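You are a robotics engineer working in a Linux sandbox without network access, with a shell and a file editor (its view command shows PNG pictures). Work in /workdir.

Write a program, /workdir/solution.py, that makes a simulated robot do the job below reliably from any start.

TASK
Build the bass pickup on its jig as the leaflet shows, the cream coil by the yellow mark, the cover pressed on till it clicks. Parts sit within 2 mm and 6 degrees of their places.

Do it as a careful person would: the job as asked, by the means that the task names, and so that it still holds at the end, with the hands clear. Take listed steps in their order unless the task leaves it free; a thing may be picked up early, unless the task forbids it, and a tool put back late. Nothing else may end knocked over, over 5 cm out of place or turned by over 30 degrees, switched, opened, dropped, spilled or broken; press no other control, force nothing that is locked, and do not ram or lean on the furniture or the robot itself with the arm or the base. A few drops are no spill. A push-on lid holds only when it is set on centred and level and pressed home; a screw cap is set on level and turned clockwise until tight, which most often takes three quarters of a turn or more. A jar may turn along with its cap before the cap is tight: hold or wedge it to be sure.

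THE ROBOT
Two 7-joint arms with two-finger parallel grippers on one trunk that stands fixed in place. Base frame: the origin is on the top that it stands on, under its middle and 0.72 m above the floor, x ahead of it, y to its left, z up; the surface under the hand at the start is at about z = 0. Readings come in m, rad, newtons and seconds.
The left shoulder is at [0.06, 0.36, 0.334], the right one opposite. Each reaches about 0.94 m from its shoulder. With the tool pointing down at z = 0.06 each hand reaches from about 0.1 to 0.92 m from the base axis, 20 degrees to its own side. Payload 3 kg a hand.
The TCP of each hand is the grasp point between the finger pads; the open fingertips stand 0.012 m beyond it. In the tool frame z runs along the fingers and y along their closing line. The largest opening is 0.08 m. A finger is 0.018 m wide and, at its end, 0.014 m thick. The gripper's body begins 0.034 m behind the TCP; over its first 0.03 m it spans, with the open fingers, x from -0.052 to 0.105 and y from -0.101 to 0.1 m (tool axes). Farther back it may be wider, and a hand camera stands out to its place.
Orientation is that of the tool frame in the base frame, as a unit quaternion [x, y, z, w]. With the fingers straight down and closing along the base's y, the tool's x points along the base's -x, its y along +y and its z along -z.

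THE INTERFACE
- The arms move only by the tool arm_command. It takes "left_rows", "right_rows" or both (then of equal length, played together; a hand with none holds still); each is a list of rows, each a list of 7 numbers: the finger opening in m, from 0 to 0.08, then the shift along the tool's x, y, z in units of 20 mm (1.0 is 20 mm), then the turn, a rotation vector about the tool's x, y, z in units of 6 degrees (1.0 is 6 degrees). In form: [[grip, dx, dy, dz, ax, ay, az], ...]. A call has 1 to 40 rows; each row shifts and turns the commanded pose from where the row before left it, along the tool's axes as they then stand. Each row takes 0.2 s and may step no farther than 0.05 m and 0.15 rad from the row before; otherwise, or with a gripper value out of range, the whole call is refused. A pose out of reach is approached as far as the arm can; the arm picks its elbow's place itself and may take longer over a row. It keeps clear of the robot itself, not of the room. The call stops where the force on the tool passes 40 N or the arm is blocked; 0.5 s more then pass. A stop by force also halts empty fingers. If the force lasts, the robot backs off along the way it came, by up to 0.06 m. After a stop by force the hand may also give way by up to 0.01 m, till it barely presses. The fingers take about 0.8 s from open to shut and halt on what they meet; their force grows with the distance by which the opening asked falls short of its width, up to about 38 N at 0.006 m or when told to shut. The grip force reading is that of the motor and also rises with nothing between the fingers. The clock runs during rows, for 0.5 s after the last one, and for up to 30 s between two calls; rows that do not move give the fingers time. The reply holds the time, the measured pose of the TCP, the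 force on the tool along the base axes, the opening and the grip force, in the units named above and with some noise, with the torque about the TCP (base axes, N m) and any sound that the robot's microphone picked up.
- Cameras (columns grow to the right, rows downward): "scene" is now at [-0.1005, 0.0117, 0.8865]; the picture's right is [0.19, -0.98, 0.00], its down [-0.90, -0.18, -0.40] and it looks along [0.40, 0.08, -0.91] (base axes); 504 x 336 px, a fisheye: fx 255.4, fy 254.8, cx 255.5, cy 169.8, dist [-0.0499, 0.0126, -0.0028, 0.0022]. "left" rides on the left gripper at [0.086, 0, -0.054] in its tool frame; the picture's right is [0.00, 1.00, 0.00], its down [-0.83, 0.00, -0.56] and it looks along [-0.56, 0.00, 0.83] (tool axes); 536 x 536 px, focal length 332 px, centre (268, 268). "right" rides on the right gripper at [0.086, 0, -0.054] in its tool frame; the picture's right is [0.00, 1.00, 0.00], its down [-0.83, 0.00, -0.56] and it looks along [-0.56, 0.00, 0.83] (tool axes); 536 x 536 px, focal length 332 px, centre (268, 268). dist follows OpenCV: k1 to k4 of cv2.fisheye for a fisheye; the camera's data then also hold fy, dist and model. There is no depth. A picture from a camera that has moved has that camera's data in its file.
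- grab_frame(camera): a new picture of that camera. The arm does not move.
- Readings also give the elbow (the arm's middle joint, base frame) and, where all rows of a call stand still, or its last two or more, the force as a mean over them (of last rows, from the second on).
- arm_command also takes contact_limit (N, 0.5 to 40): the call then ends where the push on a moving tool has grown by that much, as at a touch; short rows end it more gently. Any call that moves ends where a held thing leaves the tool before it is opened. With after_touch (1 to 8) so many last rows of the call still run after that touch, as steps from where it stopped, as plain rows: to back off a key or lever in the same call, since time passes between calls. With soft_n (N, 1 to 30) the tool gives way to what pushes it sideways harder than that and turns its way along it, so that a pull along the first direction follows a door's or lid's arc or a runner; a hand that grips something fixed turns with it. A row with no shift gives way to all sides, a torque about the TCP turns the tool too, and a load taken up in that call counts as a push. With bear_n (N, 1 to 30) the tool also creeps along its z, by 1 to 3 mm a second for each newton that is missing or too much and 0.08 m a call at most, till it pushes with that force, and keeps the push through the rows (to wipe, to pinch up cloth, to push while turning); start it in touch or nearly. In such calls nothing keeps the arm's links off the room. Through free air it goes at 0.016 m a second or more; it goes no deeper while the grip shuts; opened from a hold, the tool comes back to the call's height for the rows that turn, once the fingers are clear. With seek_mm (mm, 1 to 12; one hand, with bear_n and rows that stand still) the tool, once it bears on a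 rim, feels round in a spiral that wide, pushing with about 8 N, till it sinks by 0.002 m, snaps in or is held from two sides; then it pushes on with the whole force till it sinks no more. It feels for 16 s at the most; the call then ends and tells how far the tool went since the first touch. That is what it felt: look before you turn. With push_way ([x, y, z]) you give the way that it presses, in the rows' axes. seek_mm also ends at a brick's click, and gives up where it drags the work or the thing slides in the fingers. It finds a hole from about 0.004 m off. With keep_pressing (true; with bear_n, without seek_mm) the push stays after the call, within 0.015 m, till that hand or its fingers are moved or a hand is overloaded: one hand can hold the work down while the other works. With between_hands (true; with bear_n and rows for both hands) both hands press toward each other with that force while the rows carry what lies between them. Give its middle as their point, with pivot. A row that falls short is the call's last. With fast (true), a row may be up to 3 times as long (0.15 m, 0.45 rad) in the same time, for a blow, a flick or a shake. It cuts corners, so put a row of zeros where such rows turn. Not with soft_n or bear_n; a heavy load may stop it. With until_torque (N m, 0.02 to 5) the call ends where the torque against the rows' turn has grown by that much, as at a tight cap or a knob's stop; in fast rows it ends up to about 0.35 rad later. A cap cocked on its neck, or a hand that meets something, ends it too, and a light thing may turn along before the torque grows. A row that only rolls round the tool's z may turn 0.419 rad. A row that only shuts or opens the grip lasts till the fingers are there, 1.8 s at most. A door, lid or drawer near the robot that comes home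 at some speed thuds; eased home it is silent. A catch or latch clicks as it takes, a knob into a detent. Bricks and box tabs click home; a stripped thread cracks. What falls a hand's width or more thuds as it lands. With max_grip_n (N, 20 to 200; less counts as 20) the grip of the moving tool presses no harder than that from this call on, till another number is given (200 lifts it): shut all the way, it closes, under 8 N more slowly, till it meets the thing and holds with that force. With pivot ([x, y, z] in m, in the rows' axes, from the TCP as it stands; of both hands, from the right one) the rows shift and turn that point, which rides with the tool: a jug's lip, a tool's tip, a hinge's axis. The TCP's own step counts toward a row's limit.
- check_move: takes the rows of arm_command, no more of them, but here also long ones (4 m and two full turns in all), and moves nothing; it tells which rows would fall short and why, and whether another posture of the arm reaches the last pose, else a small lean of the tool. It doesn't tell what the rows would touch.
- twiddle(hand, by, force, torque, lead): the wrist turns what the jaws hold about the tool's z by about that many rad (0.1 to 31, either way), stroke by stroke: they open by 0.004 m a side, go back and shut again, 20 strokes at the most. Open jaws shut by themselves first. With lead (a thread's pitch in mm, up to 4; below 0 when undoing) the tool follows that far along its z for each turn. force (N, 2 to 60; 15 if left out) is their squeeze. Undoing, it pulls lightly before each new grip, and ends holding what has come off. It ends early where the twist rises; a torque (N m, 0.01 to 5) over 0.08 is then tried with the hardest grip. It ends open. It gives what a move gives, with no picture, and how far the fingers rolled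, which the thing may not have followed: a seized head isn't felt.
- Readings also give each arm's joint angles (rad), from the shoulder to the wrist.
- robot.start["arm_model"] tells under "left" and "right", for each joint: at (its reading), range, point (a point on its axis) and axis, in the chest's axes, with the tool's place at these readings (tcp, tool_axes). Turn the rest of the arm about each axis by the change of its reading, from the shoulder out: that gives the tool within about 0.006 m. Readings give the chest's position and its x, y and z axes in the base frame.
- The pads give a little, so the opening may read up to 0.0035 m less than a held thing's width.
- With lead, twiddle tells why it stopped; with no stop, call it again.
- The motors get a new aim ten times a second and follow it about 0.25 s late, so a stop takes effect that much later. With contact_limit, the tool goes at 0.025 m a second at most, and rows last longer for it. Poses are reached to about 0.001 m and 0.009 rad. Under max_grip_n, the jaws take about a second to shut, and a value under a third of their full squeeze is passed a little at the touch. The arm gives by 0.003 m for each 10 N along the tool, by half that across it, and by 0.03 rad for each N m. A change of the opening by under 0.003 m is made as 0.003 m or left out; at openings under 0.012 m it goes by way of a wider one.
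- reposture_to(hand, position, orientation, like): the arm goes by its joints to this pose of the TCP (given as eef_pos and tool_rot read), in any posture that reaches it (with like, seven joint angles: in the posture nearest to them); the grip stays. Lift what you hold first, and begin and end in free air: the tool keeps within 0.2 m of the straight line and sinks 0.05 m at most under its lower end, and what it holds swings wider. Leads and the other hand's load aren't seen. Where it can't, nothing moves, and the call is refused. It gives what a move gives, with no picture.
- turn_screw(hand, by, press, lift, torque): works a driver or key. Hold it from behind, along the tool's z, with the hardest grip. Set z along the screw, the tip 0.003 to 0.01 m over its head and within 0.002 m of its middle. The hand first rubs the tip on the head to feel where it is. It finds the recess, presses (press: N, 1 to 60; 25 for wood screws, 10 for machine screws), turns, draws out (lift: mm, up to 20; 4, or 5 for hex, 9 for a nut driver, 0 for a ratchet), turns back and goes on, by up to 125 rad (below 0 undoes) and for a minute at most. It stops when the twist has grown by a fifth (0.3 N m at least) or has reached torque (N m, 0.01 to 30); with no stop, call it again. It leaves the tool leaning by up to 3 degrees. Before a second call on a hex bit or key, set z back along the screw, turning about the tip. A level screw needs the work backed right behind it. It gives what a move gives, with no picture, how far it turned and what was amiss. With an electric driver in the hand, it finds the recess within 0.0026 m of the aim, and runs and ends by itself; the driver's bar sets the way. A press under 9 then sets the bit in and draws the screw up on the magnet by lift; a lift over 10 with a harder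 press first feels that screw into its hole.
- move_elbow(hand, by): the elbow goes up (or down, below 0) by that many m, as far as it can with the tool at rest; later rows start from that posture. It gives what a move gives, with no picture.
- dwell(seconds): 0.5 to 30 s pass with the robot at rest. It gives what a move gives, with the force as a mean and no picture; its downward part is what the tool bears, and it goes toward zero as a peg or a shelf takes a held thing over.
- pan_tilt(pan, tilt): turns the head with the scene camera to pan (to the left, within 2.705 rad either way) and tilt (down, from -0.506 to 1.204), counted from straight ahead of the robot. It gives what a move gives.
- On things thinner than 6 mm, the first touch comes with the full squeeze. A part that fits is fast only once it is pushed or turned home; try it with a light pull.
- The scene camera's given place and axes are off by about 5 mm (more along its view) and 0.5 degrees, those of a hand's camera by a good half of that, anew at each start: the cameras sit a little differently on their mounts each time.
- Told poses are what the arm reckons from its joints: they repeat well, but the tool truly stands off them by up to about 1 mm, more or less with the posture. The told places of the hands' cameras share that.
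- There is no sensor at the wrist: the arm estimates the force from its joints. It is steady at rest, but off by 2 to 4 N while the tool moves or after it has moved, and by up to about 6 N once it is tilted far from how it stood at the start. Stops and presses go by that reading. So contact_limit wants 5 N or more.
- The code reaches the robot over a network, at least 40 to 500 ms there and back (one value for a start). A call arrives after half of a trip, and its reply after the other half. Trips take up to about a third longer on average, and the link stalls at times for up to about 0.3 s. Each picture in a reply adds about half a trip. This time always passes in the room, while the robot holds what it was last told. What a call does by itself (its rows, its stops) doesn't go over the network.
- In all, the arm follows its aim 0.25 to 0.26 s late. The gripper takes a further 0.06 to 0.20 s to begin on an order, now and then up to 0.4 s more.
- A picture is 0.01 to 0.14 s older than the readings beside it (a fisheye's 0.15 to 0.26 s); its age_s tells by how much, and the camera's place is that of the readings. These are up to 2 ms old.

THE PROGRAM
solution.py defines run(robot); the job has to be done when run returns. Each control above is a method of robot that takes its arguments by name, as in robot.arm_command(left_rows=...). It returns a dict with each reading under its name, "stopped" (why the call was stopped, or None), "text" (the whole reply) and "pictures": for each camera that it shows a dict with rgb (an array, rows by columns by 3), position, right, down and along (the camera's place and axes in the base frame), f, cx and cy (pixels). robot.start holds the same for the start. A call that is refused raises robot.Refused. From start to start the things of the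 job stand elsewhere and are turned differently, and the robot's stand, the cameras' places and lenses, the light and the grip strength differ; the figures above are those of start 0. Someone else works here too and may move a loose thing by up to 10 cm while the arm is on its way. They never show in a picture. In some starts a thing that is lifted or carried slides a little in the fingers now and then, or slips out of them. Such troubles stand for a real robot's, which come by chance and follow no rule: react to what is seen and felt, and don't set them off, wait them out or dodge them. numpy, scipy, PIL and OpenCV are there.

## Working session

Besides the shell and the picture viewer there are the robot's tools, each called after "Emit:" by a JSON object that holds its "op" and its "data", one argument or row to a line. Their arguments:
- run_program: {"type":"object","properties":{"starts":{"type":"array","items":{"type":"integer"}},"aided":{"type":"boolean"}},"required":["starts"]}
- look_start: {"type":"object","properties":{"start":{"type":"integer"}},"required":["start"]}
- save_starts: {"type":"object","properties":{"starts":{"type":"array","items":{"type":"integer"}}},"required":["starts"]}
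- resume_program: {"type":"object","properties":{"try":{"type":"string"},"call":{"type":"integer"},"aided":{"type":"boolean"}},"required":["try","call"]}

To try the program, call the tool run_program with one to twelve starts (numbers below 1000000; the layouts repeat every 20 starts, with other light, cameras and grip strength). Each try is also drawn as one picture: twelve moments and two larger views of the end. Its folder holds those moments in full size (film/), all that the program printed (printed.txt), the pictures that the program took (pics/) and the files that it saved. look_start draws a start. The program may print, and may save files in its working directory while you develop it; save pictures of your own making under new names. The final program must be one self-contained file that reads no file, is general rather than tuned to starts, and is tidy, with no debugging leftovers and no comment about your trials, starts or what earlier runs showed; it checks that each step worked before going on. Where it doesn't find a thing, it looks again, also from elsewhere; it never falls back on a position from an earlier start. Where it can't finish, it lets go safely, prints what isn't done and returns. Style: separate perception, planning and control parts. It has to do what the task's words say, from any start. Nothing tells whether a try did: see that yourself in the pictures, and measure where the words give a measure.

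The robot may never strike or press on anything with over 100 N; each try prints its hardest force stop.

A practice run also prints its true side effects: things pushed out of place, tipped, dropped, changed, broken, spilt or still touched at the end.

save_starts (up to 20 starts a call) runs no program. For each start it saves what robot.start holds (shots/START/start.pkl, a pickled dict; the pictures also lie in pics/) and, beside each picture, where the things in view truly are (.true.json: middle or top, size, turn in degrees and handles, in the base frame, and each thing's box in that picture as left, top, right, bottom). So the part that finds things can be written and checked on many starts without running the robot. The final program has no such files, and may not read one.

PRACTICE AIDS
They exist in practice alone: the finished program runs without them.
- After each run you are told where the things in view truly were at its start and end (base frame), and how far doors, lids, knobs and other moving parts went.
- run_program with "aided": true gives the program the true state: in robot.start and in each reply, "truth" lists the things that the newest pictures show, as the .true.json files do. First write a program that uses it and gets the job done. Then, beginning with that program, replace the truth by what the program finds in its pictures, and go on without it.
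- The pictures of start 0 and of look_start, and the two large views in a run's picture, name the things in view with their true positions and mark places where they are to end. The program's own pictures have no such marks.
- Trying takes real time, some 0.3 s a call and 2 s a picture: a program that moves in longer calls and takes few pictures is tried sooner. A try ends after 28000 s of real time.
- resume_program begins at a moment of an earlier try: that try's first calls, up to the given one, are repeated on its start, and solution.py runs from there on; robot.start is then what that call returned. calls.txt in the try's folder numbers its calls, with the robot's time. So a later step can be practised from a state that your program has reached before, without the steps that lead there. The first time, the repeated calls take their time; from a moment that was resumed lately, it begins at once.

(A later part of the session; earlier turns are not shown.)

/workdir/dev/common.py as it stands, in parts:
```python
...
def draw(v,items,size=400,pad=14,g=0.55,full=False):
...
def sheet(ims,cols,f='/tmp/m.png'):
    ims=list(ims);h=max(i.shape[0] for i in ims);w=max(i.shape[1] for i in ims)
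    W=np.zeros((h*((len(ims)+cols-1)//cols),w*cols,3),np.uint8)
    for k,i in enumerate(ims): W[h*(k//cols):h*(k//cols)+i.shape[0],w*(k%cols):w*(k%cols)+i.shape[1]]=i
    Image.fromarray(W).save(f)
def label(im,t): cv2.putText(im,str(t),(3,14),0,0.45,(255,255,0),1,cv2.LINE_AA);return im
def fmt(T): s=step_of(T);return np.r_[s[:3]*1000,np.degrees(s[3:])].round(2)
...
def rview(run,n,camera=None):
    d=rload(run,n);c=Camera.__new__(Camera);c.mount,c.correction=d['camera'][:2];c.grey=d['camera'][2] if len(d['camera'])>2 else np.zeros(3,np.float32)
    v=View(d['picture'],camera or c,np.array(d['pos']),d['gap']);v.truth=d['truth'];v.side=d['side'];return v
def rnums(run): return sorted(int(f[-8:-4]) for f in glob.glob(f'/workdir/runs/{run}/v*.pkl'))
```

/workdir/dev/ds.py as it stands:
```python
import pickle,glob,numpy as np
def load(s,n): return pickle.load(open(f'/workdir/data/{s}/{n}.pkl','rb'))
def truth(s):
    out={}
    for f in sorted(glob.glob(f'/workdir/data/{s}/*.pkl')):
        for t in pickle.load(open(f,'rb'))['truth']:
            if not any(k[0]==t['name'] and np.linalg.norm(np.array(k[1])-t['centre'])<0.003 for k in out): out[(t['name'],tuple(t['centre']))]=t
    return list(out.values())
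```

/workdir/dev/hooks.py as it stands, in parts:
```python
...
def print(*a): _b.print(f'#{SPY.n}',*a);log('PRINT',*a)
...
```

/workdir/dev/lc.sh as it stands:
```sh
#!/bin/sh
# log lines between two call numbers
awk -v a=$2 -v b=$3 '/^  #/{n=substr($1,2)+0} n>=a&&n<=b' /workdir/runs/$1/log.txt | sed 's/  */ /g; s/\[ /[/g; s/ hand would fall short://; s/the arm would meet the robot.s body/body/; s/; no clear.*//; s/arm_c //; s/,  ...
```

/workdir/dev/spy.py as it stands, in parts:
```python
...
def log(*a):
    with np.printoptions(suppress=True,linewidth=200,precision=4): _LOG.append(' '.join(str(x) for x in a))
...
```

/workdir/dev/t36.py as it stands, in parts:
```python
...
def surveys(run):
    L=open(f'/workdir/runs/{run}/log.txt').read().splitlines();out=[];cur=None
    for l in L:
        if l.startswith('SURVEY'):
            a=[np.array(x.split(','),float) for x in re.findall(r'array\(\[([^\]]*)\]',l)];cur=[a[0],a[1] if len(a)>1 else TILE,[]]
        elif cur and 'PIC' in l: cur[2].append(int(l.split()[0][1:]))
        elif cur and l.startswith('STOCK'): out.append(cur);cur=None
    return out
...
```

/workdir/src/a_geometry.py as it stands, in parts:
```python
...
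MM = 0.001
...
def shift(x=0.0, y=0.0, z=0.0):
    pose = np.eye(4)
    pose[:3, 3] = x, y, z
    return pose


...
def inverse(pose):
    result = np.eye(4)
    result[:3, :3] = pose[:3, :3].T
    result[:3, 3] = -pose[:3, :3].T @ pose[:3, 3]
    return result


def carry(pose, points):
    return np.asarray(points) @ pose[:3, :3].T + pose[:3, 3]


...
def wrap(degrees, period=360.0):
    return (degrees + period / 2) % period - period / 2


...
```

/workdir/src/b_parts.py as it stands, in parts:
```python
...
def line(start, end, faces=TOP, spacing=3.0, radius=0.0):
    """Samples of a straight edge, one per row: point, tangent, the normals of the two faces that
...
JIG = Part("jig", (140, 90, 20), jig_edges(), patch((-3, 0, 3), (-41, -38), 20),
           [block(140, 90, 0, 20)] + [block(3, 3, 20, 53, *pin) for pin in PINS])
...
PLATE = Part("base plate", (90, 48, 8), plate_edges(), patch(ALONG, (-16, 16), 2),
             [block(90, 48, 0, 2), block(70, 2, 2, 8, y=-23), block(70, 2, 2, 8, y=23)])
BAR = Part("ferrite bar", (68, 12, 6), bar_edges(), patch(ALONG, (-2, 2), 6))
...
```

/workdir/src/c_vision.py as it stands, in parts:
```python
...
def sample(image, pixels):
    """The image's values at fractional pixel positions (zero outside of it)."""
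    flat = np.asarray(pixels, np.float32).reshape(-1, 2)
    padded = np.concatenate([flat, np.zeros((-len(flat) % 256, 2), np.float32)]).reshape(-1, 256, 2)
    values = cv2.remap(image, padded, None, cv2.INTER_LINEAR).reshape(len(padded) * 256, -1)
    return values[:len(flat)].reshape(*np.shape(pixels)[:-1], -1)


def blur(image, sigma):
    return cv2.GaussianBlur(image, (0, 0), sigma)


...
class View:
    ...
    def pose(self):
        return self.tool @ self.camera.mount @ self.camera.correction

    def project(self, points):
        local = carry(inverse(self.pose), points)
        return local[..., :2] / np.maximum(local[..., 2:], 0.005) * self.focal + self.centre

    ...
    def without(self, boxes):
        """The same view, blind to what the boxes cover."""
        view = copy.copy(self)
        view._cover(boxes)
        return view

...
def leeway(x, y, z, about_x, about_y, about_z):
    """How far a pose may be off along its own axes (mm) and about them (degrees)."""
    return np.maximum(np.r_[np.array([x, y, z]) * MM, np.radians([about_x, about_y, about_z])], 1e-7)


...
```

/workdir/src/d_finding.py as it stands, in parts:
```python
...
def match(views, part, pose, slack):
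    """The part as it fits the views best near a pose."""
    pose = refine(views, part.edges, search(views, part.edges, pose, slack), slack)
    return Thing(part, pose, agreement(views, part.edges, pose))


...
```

```bash
cd /workdir; for r in runs/030_* runs/032_*; do echo "$r $(grep '^SEAT ferrite' $r/log.txt | tail -1 | sed 's/.*array(//; s/)).*//; s/  */ /g') plate $(grep '^SEAT base' $r/log.txt | tail -1 | sed 's/.*array(//; s/)).*//; s/  */ /g') snaps $(grep -c snap $r/log.txt)"; done; n=$(grep -m1 "passed its limit" runs/032_start51/log.txt | sed 's/ *#\([0-9]*\).*/\1/'); sh dev/lc.sh 032_start51 $((n-6)) $((n+4)) 250
```

```text
runs/030_start20 [ 0.8 , 0.96, -0.56, 1.64, 0.32, 0.01] plate [-0.15, -0.09, -0.84, 0.31, 0.37, -0.12] snaps 1
runs/030_start21 [ 1.3 , -0.32, 0.15, 2.79, 0.18, -1.25] plate [-0.11, -0.32, -0.65, 0.85, 1. , 0.05] snaps 1
runs/030_start22 [-0.26, 0.06, -1.07, 1.2 , 1.33, 0.87] plate [ 0.76, 0.48, -1.08, 0.77, 1.04, 0.14] snaps 1
runs/030_start25 [-0.57, 0.29, -1.51, 0.77, -0.37, 0.29] plate [-0.29, 0.08, -1.48, 0.22, 1.39, 0.61] snaps 1
runs/030_start26 [ 1.58, 0.42, -1.18, 3.58, 3.79, 0.9 ] plate [-0.12, 0.33, -1.26, 0.86, 1.09, -0.01] snaps 1
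runs/030_start27 [ 1.57, 0.67, -0.89, 3.42, 3.77, 0.78] plate [-0.33, -0.35, -0.92, 0.33, 0.26, -0.05] snaps 1
runs/030_start29 [ 0.18, 0.27, -1.18, 1.35, 1.07, 0.14] plate [-0.38, 0.07, -0.91, 0.41, 0.53, 0.07] snaps 1
runs/030_start34 [-0.19, 0.2 , -0.92, 0.54, 1.23, 0.5 ] plate [ 0.45, -0.25, -0.88, 0.05, 0.39, 0.52] snaps 1
runs/030_start36 [ 0.11, 0.78, -0.68, 2.11, 0.85, 0.54] plate [-0.32, 0.27, -0.85, 0.22, 0.5 , -0.57] snaps 1
runs/030_start37 [-0.26, 1.12, -1.05, 1.38, 1.66, 0.36] plate [ 0.24, -0.16, -1.08, 0.82, 0.76, -0.3 ] snaps 1
runs/030_start38 [ 0.03, -0.68, -0.79, 0.45, 1.65, -0.06] plate [ 0.11, 0.3 , -1.22, 0.21, 1.11, 0.01] snaps 1
runs/030_start39  plate  snaps 0
runs/032_start40 [ 1.05, 0.32, -0.9 , 0.62, 2.75, 0.76] plate [-0.33, 0.58, -1.34, 0.79, 1.09, 0.1 ] snaps 1
runs/032_start43 [ 0.08, 1.29, -0.24, 3.27, 1.69, 0.41] plate [-0.16, 0.01, -1.33, 1. , 0.93, -0.02] snaps 1
runs/032_start44 [-1.43, 0.3 , -1.94, 2.18, 1.75, 0.57] plate [-0.32, 0.11, -1.24, 1.32, 0.79, 0.08] snaps 1
runs/032_start48 [-1.37, 0.93, -1.42, 2.79, 1.98, 1.55] plate [ 0.06, 0.12, -1.02, 0.73, 1.1 , 0.17] snaps 1
runs/032_start50 [ 0.07, 0.56, -0.42, 1.58, -0.08, 0.55] plate [-0.1 , -0.59, -0.93, 0.37, 0.89, 0.42] snaps 1
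runs/032_start51 [ 1.07, 0.09, -1.84, 1.1 , 2.7 , 0.23] plate [-0.49, -0.25, -0.8 , 0.41, 0.31, 0.3 ] snaps 1
runs/032_start52 [ 0.11, -0.33, -1.01, 1.49, 1.26, 0.47] plate [ 0.17, 0.17, -0.92, 0.07, 0.53, 0.37] snaps 1
runs/032_start53 [-0.23, -0.23, -0.2 , -0.19, 1.44, 0.39] plate [-0.03, -0.38, -0.99, 0.56, 0.99, 0.22] snaps 1
runs/032_start55 [ 0.57, 0.92, -0.08, 2.7 , 0.56, 0.07] plate [ 0.6 , -0.6 , -0.98, 0.42, 0.87, 0.13] snaps 1
runs/032_start57 [-0.01, 0.59, -1.75, 0.85, 1.14, 0.86] plate [-0.07, 0.19, -0.74, 0.4 , 0.47, -0.27] snaps 1
runs/032_start58 [-0.28, -0.73, -0.68, 2.13, 0.97, -0.11] plate [-0.15, -0.01, -0.96, 0.04, 0.54, 0.52] snaps 1
runs/032_start59 [-1.47, 0.23, -1.48, 1.08, 0.22, 0.04] plate [-0.12, 0.19, -0.8 , 0.18, 0.87, 0.42] snaps 1
 #501 l t=733.5 [240.4 20.7 56.3] F [0.4 2.6 4.0] gap 35.7 0.1 {'cl': 8.0} q [0.49 0.25 0.47 2.73 -0.53 0.22 -0.11]
 #502 l t=734.8 [240.5 20.5 56.2] F [0.38 3.42 6.94] gap 35.7 0.0 q [0.49 0.25 0.47 2.73 -0.53 0.22 -0.1]
 #503 l t=736.0 [240.6 20.4 56.1] F [-0.09 4.47 10.62] gap 35.7 0.0 q [0.49 0.25 0.47 2.72 -0.53 0.22 -0.1]
 #504 l t=737.3 [240.6 20.4 56.1] F [-0.79 5.5 14.43] gap 35.7 0.1 q [0.49 0.25 0.47 2.72 -0.53 0.22 -0.1]
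 #505 l t=738.5 [240.7 20.3 56. ] F [-1.35 6.42 18.05] gap 35.7 0.0 q [0.49 0.25 0.47 2.72 -0.53 0.22 -0.1]
 #506 l t=739.8 [240.7 20.3 55.9] F [-1.84 7.26 21.56] gap 35.7 0.1 q [0.49 0.25 0.47 2.72 -0.53 0.22 -0.1]
 #507 l t=740.9 [240.6 20.4 55.3] F [-1.41 7.77 21.64] gap 35.7 0.0 q [0.49 0.25 0.47 2.72 -0.53 0.22 -0.1] stopped in row 3 (left hand): the force on the tool passed its limit at 40 N (the readings heard: snap | stops so far: 1 the hardest at 40 N
 #508 l t=742.8 [239.7 19.9 169.5] F [2.6 1.1 -2.7] gap 35.7 0.1 q [0.39 -0.24 0.75 2.76 0.3 0.58 -0.7] stops so far: 1 the hardest at 40 N
PRINT The pickup is built.
cpu 48.177390113 calls 508
```

View /workdir/runs/032_start57/film.png

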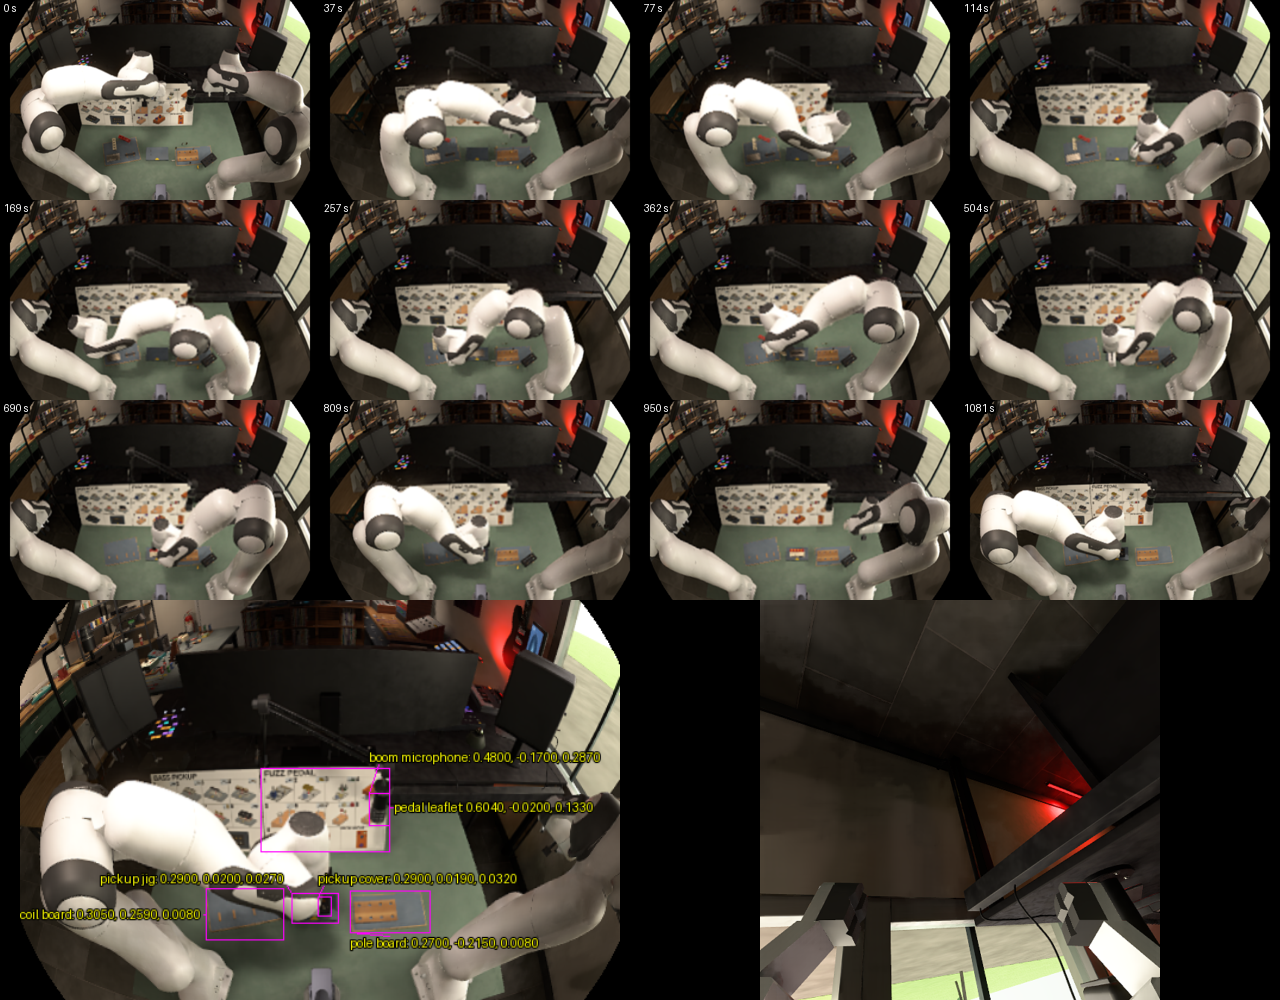

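```bash
cd /workdir/dev && cat > t42.py <<'E'
from common import *
import re
for run in sorted(glob.glob('/workdir/runs/'+sys.argv[1])):
    run=run.split('/')[-1]
    try: L=open(f'/workdir/runs/{run}/log.txt').read().splitlines()
    except: continue
    n=0;seat=None
    for l in L:
        m=re.match(r'  #(\d+) PIC',l)
        if m: n=int(m.group(1))
        if l.startswith('SEAT ferrite'): seat=(n,re.sub(r' +',' ',l.split('array(')[-1].split('))')[0]))
    if not seat: continue
    out=[]
    for k in rnums(run):
        if k<seat[0]-16: continue
        T=pickle.load(open(f'/workdir/runs/{run}/v{k:04d}.pkl','rb'))['truth']
        if not T: break
        b=[t for t in T if 'ferrite' in t['name']];j=[t for t in T if 'jig' in t['name']]
        if b and j and b[0]['centre'][2]<0.027:
            d=(np.array(b[0]['centre'])-j[0]['centre'])*1000
            o=(round(-d[1],1),round(d[0],1),round(wrap(b[0]['yaw']-j[0]['yaw'],180),1))
            if not out or out[-1][1]!=o: out.append((k,o))
    print(run,seat,'TRUE',' '.join(f'{k}:{tuple(map(float,o))}' for k,o in (out[:2]+out[-1:])))
E
python t42.py '02[0-9]_*'; grep -n "BAR" ../src/f_planning.py
```

```text
021_start14 (159, '[-0.48, 0.13, -1.79, 2.11, 2.17, 1.52]') TRUE 155:(-1.0, 0.0, 1.0) 399:(-0.0, 0.0, 1.0) 500:(-1.0, 1.0, 0.0)
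021_start17 (156, '[ 1.33, 0.34, -1.27, 1.61, 2.67, 0.67]') TRUE 152:(1.0, 0.0, 0.0) 152:(1.0, 0.0, 0.0)
021_start19 (153, '[ 0.8 , -0.74, -0.9 , 0.88, 2.76, 1.33]') TRUE 149:(-0.0, -1.0, 0.0) 479:(-0.0, 0.0, 0.0) 479:(-0.0, 0.0, 0.0)
021_start5 (168, '[-1.04, -0.8 , -0.67, 1.14, 0.73, -0.22]') TRUE 164:(-1.0, -1.0, 0.0) 250:(-2.0, -1.0, 0.0) 511:(1.0, 1.0, -1.0)
021_start6 (153, '[ 0.38, -0.35, -0.05, 0.42, 1.47, 0.69]') TRUE 149:(-0.0, 0.0, 0.0) 436:(-0.0, 0.0, -1.0) 460:(-0.0, 1.0, 0.0)
023_start10 (156, '[-0.28, 0.76, -0.66, 2.45, 1.34, 0.44]') TRUE 152:(-1.0, 1.0, 0.0) 152:(-1.0, 1.0, 0.0)
023_start17 (165, '[ 1.92, 1.07, -0.56, 2.64, 1.03, 1.03]') TRUE 161:(1.0, 1.0, 1.0) 161:(1.0, 1.0, 1.0)
023_start4 (152, '[ 1.43, 1.22, -0.18, 3.63, 2.37, 1.21]') TRUE 148:(1.0, 1.0, 0.0) 148:(1.0, 1.0, 0.0)
023_start7 (153, '[-0.9 , 0.18, -1.47, 2.89, 1.82, 0.18]') TRUE 149:(-1.0, 0.0, 0.0) 149:(-1.0, 0.0, 0.0)
023_start8 (152, '[-0.49, -0.31, -1.69, 1.78, 1.44, 0.58]') TRUE 148:(-0.0, -1.0, 0.0) 314:(-1.0, 0.0, 0.0) 449:(-0.0, 0.0, 0.0)
023_start9 (152, '[ 0.96, 0.32, -1.15, 2.04, 1.38, 0.69]') TRUE 148:(1.0, 0.0, 0.0) 148:(1.0, 0.0, 0.0)
024_start11 (153, '[ 0.75, -0.99, 0.53, 2.01, -0.99, -0.97]') TRUE 149:(-0.0, -1.0, -1.0) 296:(1.0, -1.0, -1.0) 416:(1.0, 0.0, 0.0)
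024_start13 (170, '[-0.25, 0.25, -1.26, 0.27, -0.03, -0.86]') TRUE 166:(-0.0, 0.0, -1.0) 404:(-0.0, 1.0, -1.0) 476:(-0.0, 0.0, -1.0)
024_start15 (153, '[ 0.05, -0.83, -0.95, 1.95, -0.22, 0.95]') TRUE 149:(-0.0, -1.0, 1.0) 248:(1.0, 0.0, 1.0) 486:(1.0, 0.0, 1.0)
024_start16 (185, '[ 0.83, 0.45, -1.16, 1.93, 2.41, 0.13]') TRUE 181:(-0.0, 0.0, 0.0) 181:(-0.0, 0.0, 0.0)
024_start17 (163, '[ 0.57, 0.25, 0.07, 2.28, -0.86, -0.53]') TRUE 159:(-0.0, 0.0, 0.0) 159:(-0.0, 0.0, 0.0)
024_start18 (153, '[ 0.55, 0.79, -1.46, 1.74, 1.48, 0.71]') TRUE 149:(-0.0, 1.0, 0.0) 149:(-0.0, 1.0, 0.0)
024_start7 (189, '[-1.06, -0.07, -1.83, 1.6 , 1.74, 0.49]') TRUE 185:(-1.0, 0.0, 0.0) 198:(-1.0, -1.0, 0.0) 490:(-1.0, 1.0, 0.0)
15:    lines = [(PLATE, (0, 0, 20), 0.5, 20.3, 56), (BAR, (0, 0, 22), 2, 22.3, 14.3),
```

```bash
cd /workdir/dev && cat > t43.py <<'E'
from common import *
import re
ims=[]
def bar_views(run):
    L=open(f'/workdir/runs/{run}/log.txt').read().splitlines()
    pics=[];res=[]
    for l in L:
        m=re.match(r'  #(\d+) PIC',l)
        if m: pics.append(int(m.group(1)))
        if l.startswith('SEAT ferrite'): res+=pics[-2:]
    return res[-4:]
if __name__=='__main__':
  for run in sorted(sum((glob.glob('/workdir/runs/'+a) for a in sys.argv[1:]),[])):
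    run=run.split('/')[-1]
    try: J=pickle.load(open(f'/workdir/runs/{run}/state2.pkl','rb'))['jig']
    except: continue
    out=[]
    for n in bar_views(run):
        v=rview(run,n)
        vj=v.without(np.concatenate([J@shift(z=20*MM)@PLATE.boxes]))
        j=match([vj],JIG,J,leeway(1,1,0,0,0,.7)).pose
        b=match([v],BAR,j@shift(z=22*MM),leeway(1.5,1.5,0,0,0,1.5))
        out.append(f"{fmt(inverse(j)@b.pose)[[0,1]]} s{b.score:.2f} j{fmt(inverse(J)@j)[0]:.1f}")
        if len(ims)<12 and len(out)<3 and run[-2:] in('26','27','44','48','59','43'): ims.append(label(draw(v,[(BAR.edges,b.pose)],420,pad=25),run))
    print(run,' | '.join(out))
  sheet(ims,4)
E
python t43.py '030_*' '032_*'
```

```text
030_start20 [0.67 0.96] s0.52 j0.0 | [0.58 0.41] s0.54 j0.2 | [0.89 0.93] s0.60 j0.2 | [0.57 0.4 ] s0.53 j-0.2
030_start21 [ 0.34 -0.04] s0.44 j-0.1 | [ 1.46 -0.54] s0.57 j-0.1 | [ 1.14 -0.26] s0.52 j0.1 | [ 1.31 -0.6 ] s0.54 j0.3
030_start22 [ 0.31 -0.12] s0.53 j0.2 | [-0.04 -0.51] s0.59 j-0.2 | [ 0.35 -0.1 ] s0.54 j-0.0 | [ 0.05 -0.51] s0.58 j-0.2
030_start25 [0.47 0.18] s0.55 j0.2 | [-0.42 -0.49] s0.47 j-0.1 | [-0.45  0.  ] s0.42 j0.2 | [-0.39 -0.41] s0.46 j-0.2
030_start26 [1.72 0.19] s0.51 j0.1 | [ 1.95 -0.21] s0.59 j0.1 | [2.66 0.29] s0.42 j0.1 | [ 1.84 -0.19] s0.57 j-0.0
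030_start27 [2.68 0.49] s0.42 j0.1 | [ 1.93 -0.11] s0.51 j0.1 | [2.63 0.43] s0.42 j0.1 | [ 1.91 -0.17] s0.49 j-0.1
030_start29 [0.67 0.17] s0.41 j0.0 | [ 0.42 -0.51] s0.52 j0.0 | [0.63 0.26] s0.46 j0.1 | [ 0.42 -0.48] s0.48 j-0.0
030_start34 [ 0.55 -0.42] s0.49 j0.2 | [ 0.19 -0.68] s0.57 j0.0 | [0.15 0.  ] s0.49 j0.2 | [ 0.04 -0.3 ] s0.56 j-0.1
030_start36 [1.66 0.37] s0.48 j0.2 | [ 0.13 -0.2 ] s0.59 j-0.3 | [0.58 0.53] s0.57 j-0.1 | [-0.    0.19] s0.63 j0.0
030_start37 [0.37 1.15] s0.55 j-0.1 | [0.17 0.31] s0.60 j-0.0 | [0.18 1.03] s0.52 j-0.2 | [0.15 0.36] s0.62 j-0.2
030_start38 [ 0.45 -0.46] s0.60 j0.2 | [-0.42 -0.96] s0.57 j-0.1 | [-0.31 -0.7 ] s0.60 j0.1 | [ 0.49 -1.08] s0.53 j-0.2
032_start40 [0.07 0.71] s0.38 j0.0 | [1.12 0.13] s0.49 j0.2 | [1.84 0.49] s0.35 j0.1 | [ 0.9  -0.08] s0.46 j0.0
032_start43 [-0.54  1.  ] s0.36 j0.1 | [-0.58  0.76] s0.42 j-0.2 | [0.24 0.99] s0.31 j0.3 | [-0.56  0.6 ] s0.40 j0.0
032_start44 [-0.63  0.03] s0.44 j0.2 | [-1.09 -0.59] s0.58 j0.1 | [-0.66  0.13] s0.43 j0.2 | [-1.06 -0.57] s0.62 j-0.1
032_start48 [-0.55  0.55] s0.52 j0.1 | [-1.15 -0.11] s0.60 j0.0 | [-0.93  0.65] s0.46 j0.1 | [-1.18  0.01] s0.69 j-0.1
032_start50 [0.01 0.4 ] s0.59 j0.1 | [0.04 0.24] s0.64 j-0.0 | [0.14 0.51] s0.59 j0.1 | [0.1  0.11] s0.65 j0.0
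032_start51 [ 2.32 -0.16] s0.43 j0.1 | [ 1.65 -0.74] s0.60 j-0.4 | [ 2.25 -0.27] s0.52 j-0.1 | [ 1.7  -0.82] s0.58 j-0.5
032_start52 [ 0.49 -0.59] s0.50 j-0.0 | [ 0.45 -0.96] s0.56 j-0.1 | [ 0.53 -0.73] s0.53 j0.2 | [ 0.38 -0.99] s0.56 j-0.2
032_start53 [0.39 0.61] s0.46 j-0.1 | [ 0.31 -0.42] s0.46 j-0.2 | [0.09 0.28] s0.44 j0.1 | [ 1.16 -0.44] s0.48 j-0.1
032_start55 [0.61 0.52] s0.51 j0.1 | [0.91 0.  ] s0.53 j-0.2 | [-0.37  0.8 ] s0.48 j0.2 | [0.93 0.29] s0.51 j0.1
032_start57 [-0.18  0.47] s0.46 j0.0 | [ 0.59 -0.15] s0.51 j0.2 | [0.65 0.56] s0.59 j0.2 | [ 1.04 -0.17] s0.53 j0.2
032_start58 [ 0.08 -1.04] s0.63 j0.2 | [-0.52 -1.1 ] s0.61 j-0.1 | [ 0.04 -0.99] s0.64 j0.0 | [-0.63 -1.3 ] s0.60 j-0.4
032_start59 [-1.28 -0.27] s0.53 j0.1 | [-1.16 -0.65] s0.57 j-0.2 | [-0.56 -0.26] s0.56 j0.4 | [-1.22 -0.7 ] s0.60 j-0.2
```

View /tmp/m.png

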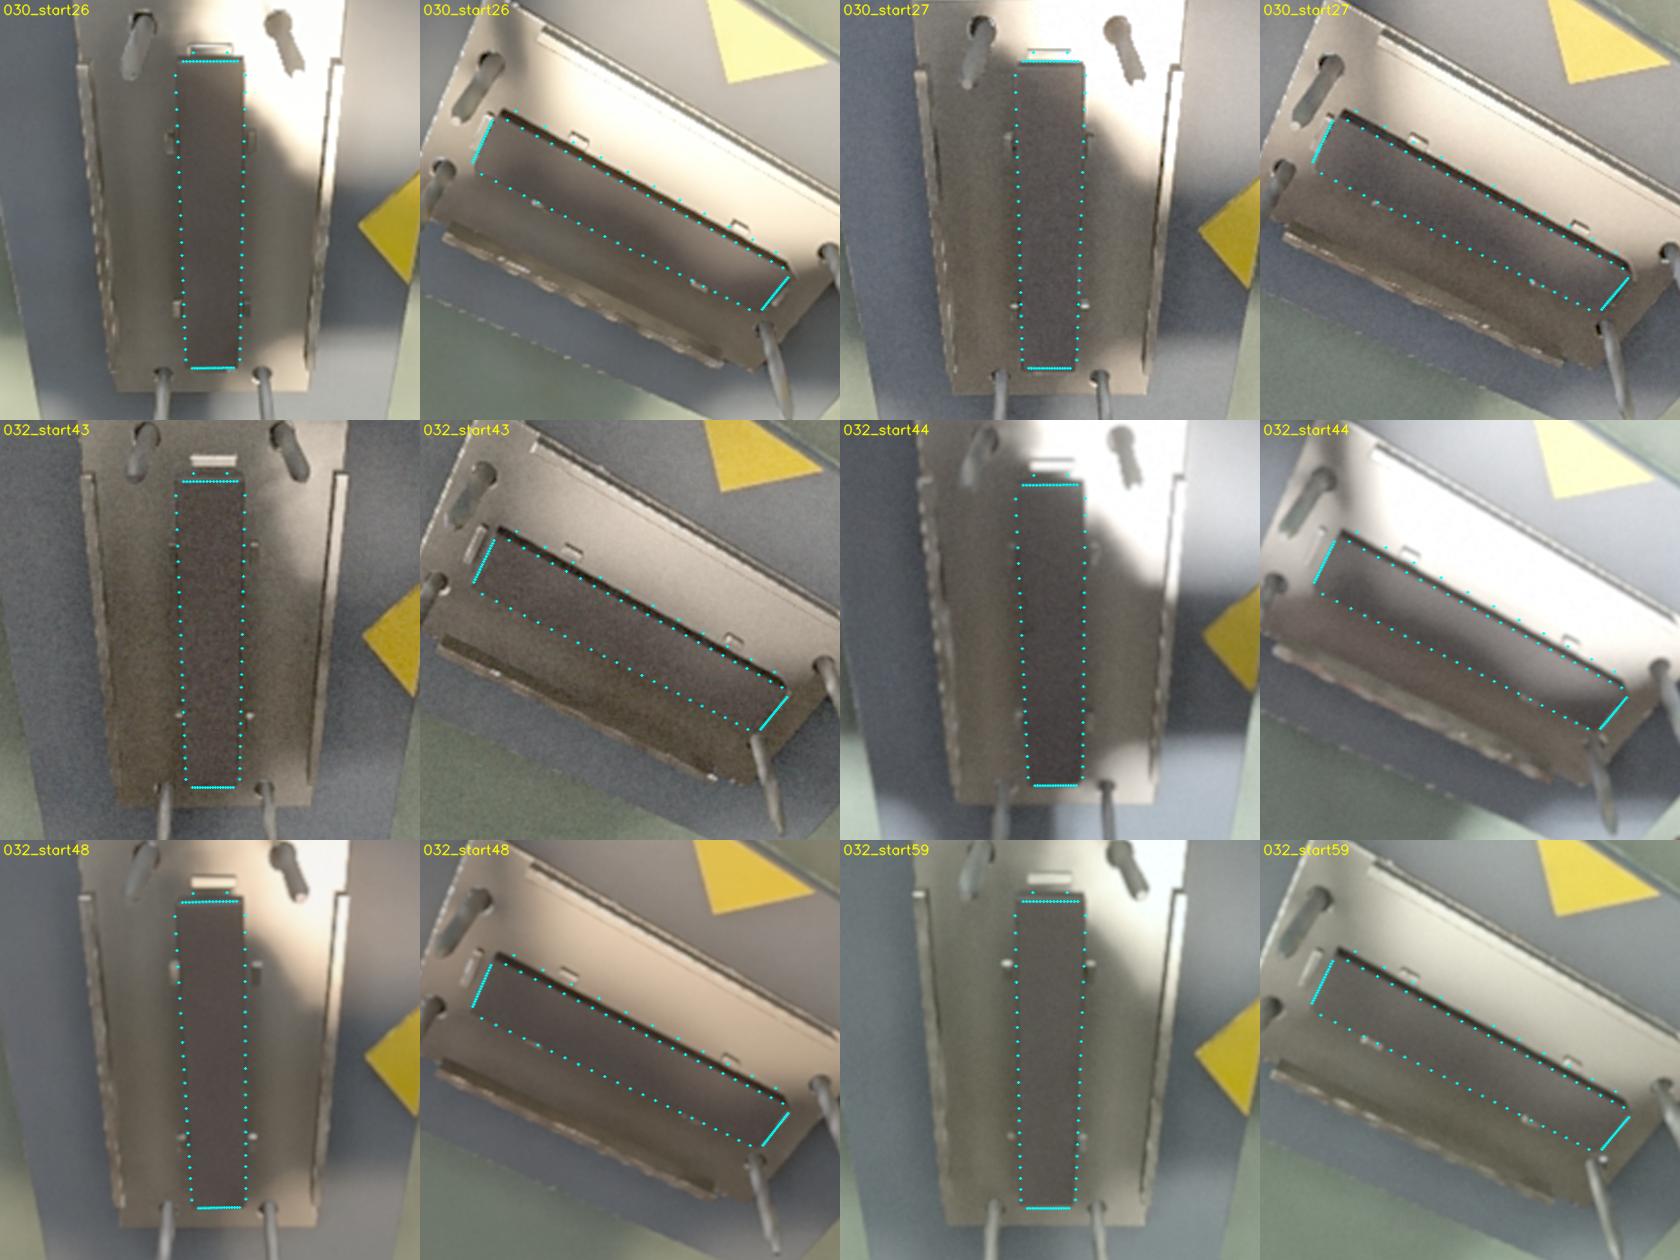

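```bash
cd /workdir/dev && cat > t44.py <<'E'
from common import *
import re
def plate_views(run):
    L=open(f'/workdir/runs/{run}/log.txt').read().splitlines()
    pics=[];res=[]
    for l in L:
        m=re.match(r'  #(\d+) PIC',l)
        if m: pics.append(int(m.group(1)))
        if l.startswith('SEAT base'): res+=pics[-2:]
    return res[-2:]
acc=[0,0];n=0;eyes=[0,0]
xs,ys=np.meshgrid(np.arange(-46,46,1/16),np.arange(-16,16,1/16))
P=np.dstack([xs,ys,np.full_like(xs,2.)])*MM
for run in sorted(glob.glob('/workdir/runs/03[02]_*')):
    run=run.split('/')[-1]
    try: J=pickle.load(open(f'/workdir/runs/{run}/state1.pkl','rb'))['jig']
    except: continue
    vs=[rview(run,k) for k in plate_views(run)]
    p=match(vs,PLATE,J@shift(z=20*MM),leeway(1,1,0,0,0,1)).pose
    for i,v in enumerate(vs):
        im=np.log(sample(v.rgb,v.project(carry(p,P))).mean(-1)+10);acc[i]=acc[i]+im-blur(im,40)
        eyes[i]=eyes[i]+carry(inverse(p),v.pose[:3,3])*1000
    n+=1
print([e/n for e in eyes])
out=[]
for a in acc:
    im=np.repeat(np.clip(128+500*a/n,0,255).astype(np.uint8)[...,None],3,-1).copy()
    for x in range(-45,46):
        X=int((x+46)*16);cv2.line(im,(X,250 if x%5 else 240),(X,262),(255,0,0),1)
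        if x%5==0: cv2.putText(im,str(x),(X-10,280),0,.4,(255,0,0))
    for y in range(-15,16):
        Y=int((y+16)*16)
        for X in (16*28,16*64): cv2.line(im,(X,Y),(X+(6 if y%5 else 14),Y),(0,0,255),1)
    out.append(im)
sheet(out,1)
E
python t44.py
```

```text
[array([ 67.14,   0.69, 134.69]), array([ 34.04, -57.67, 134.56])]
```

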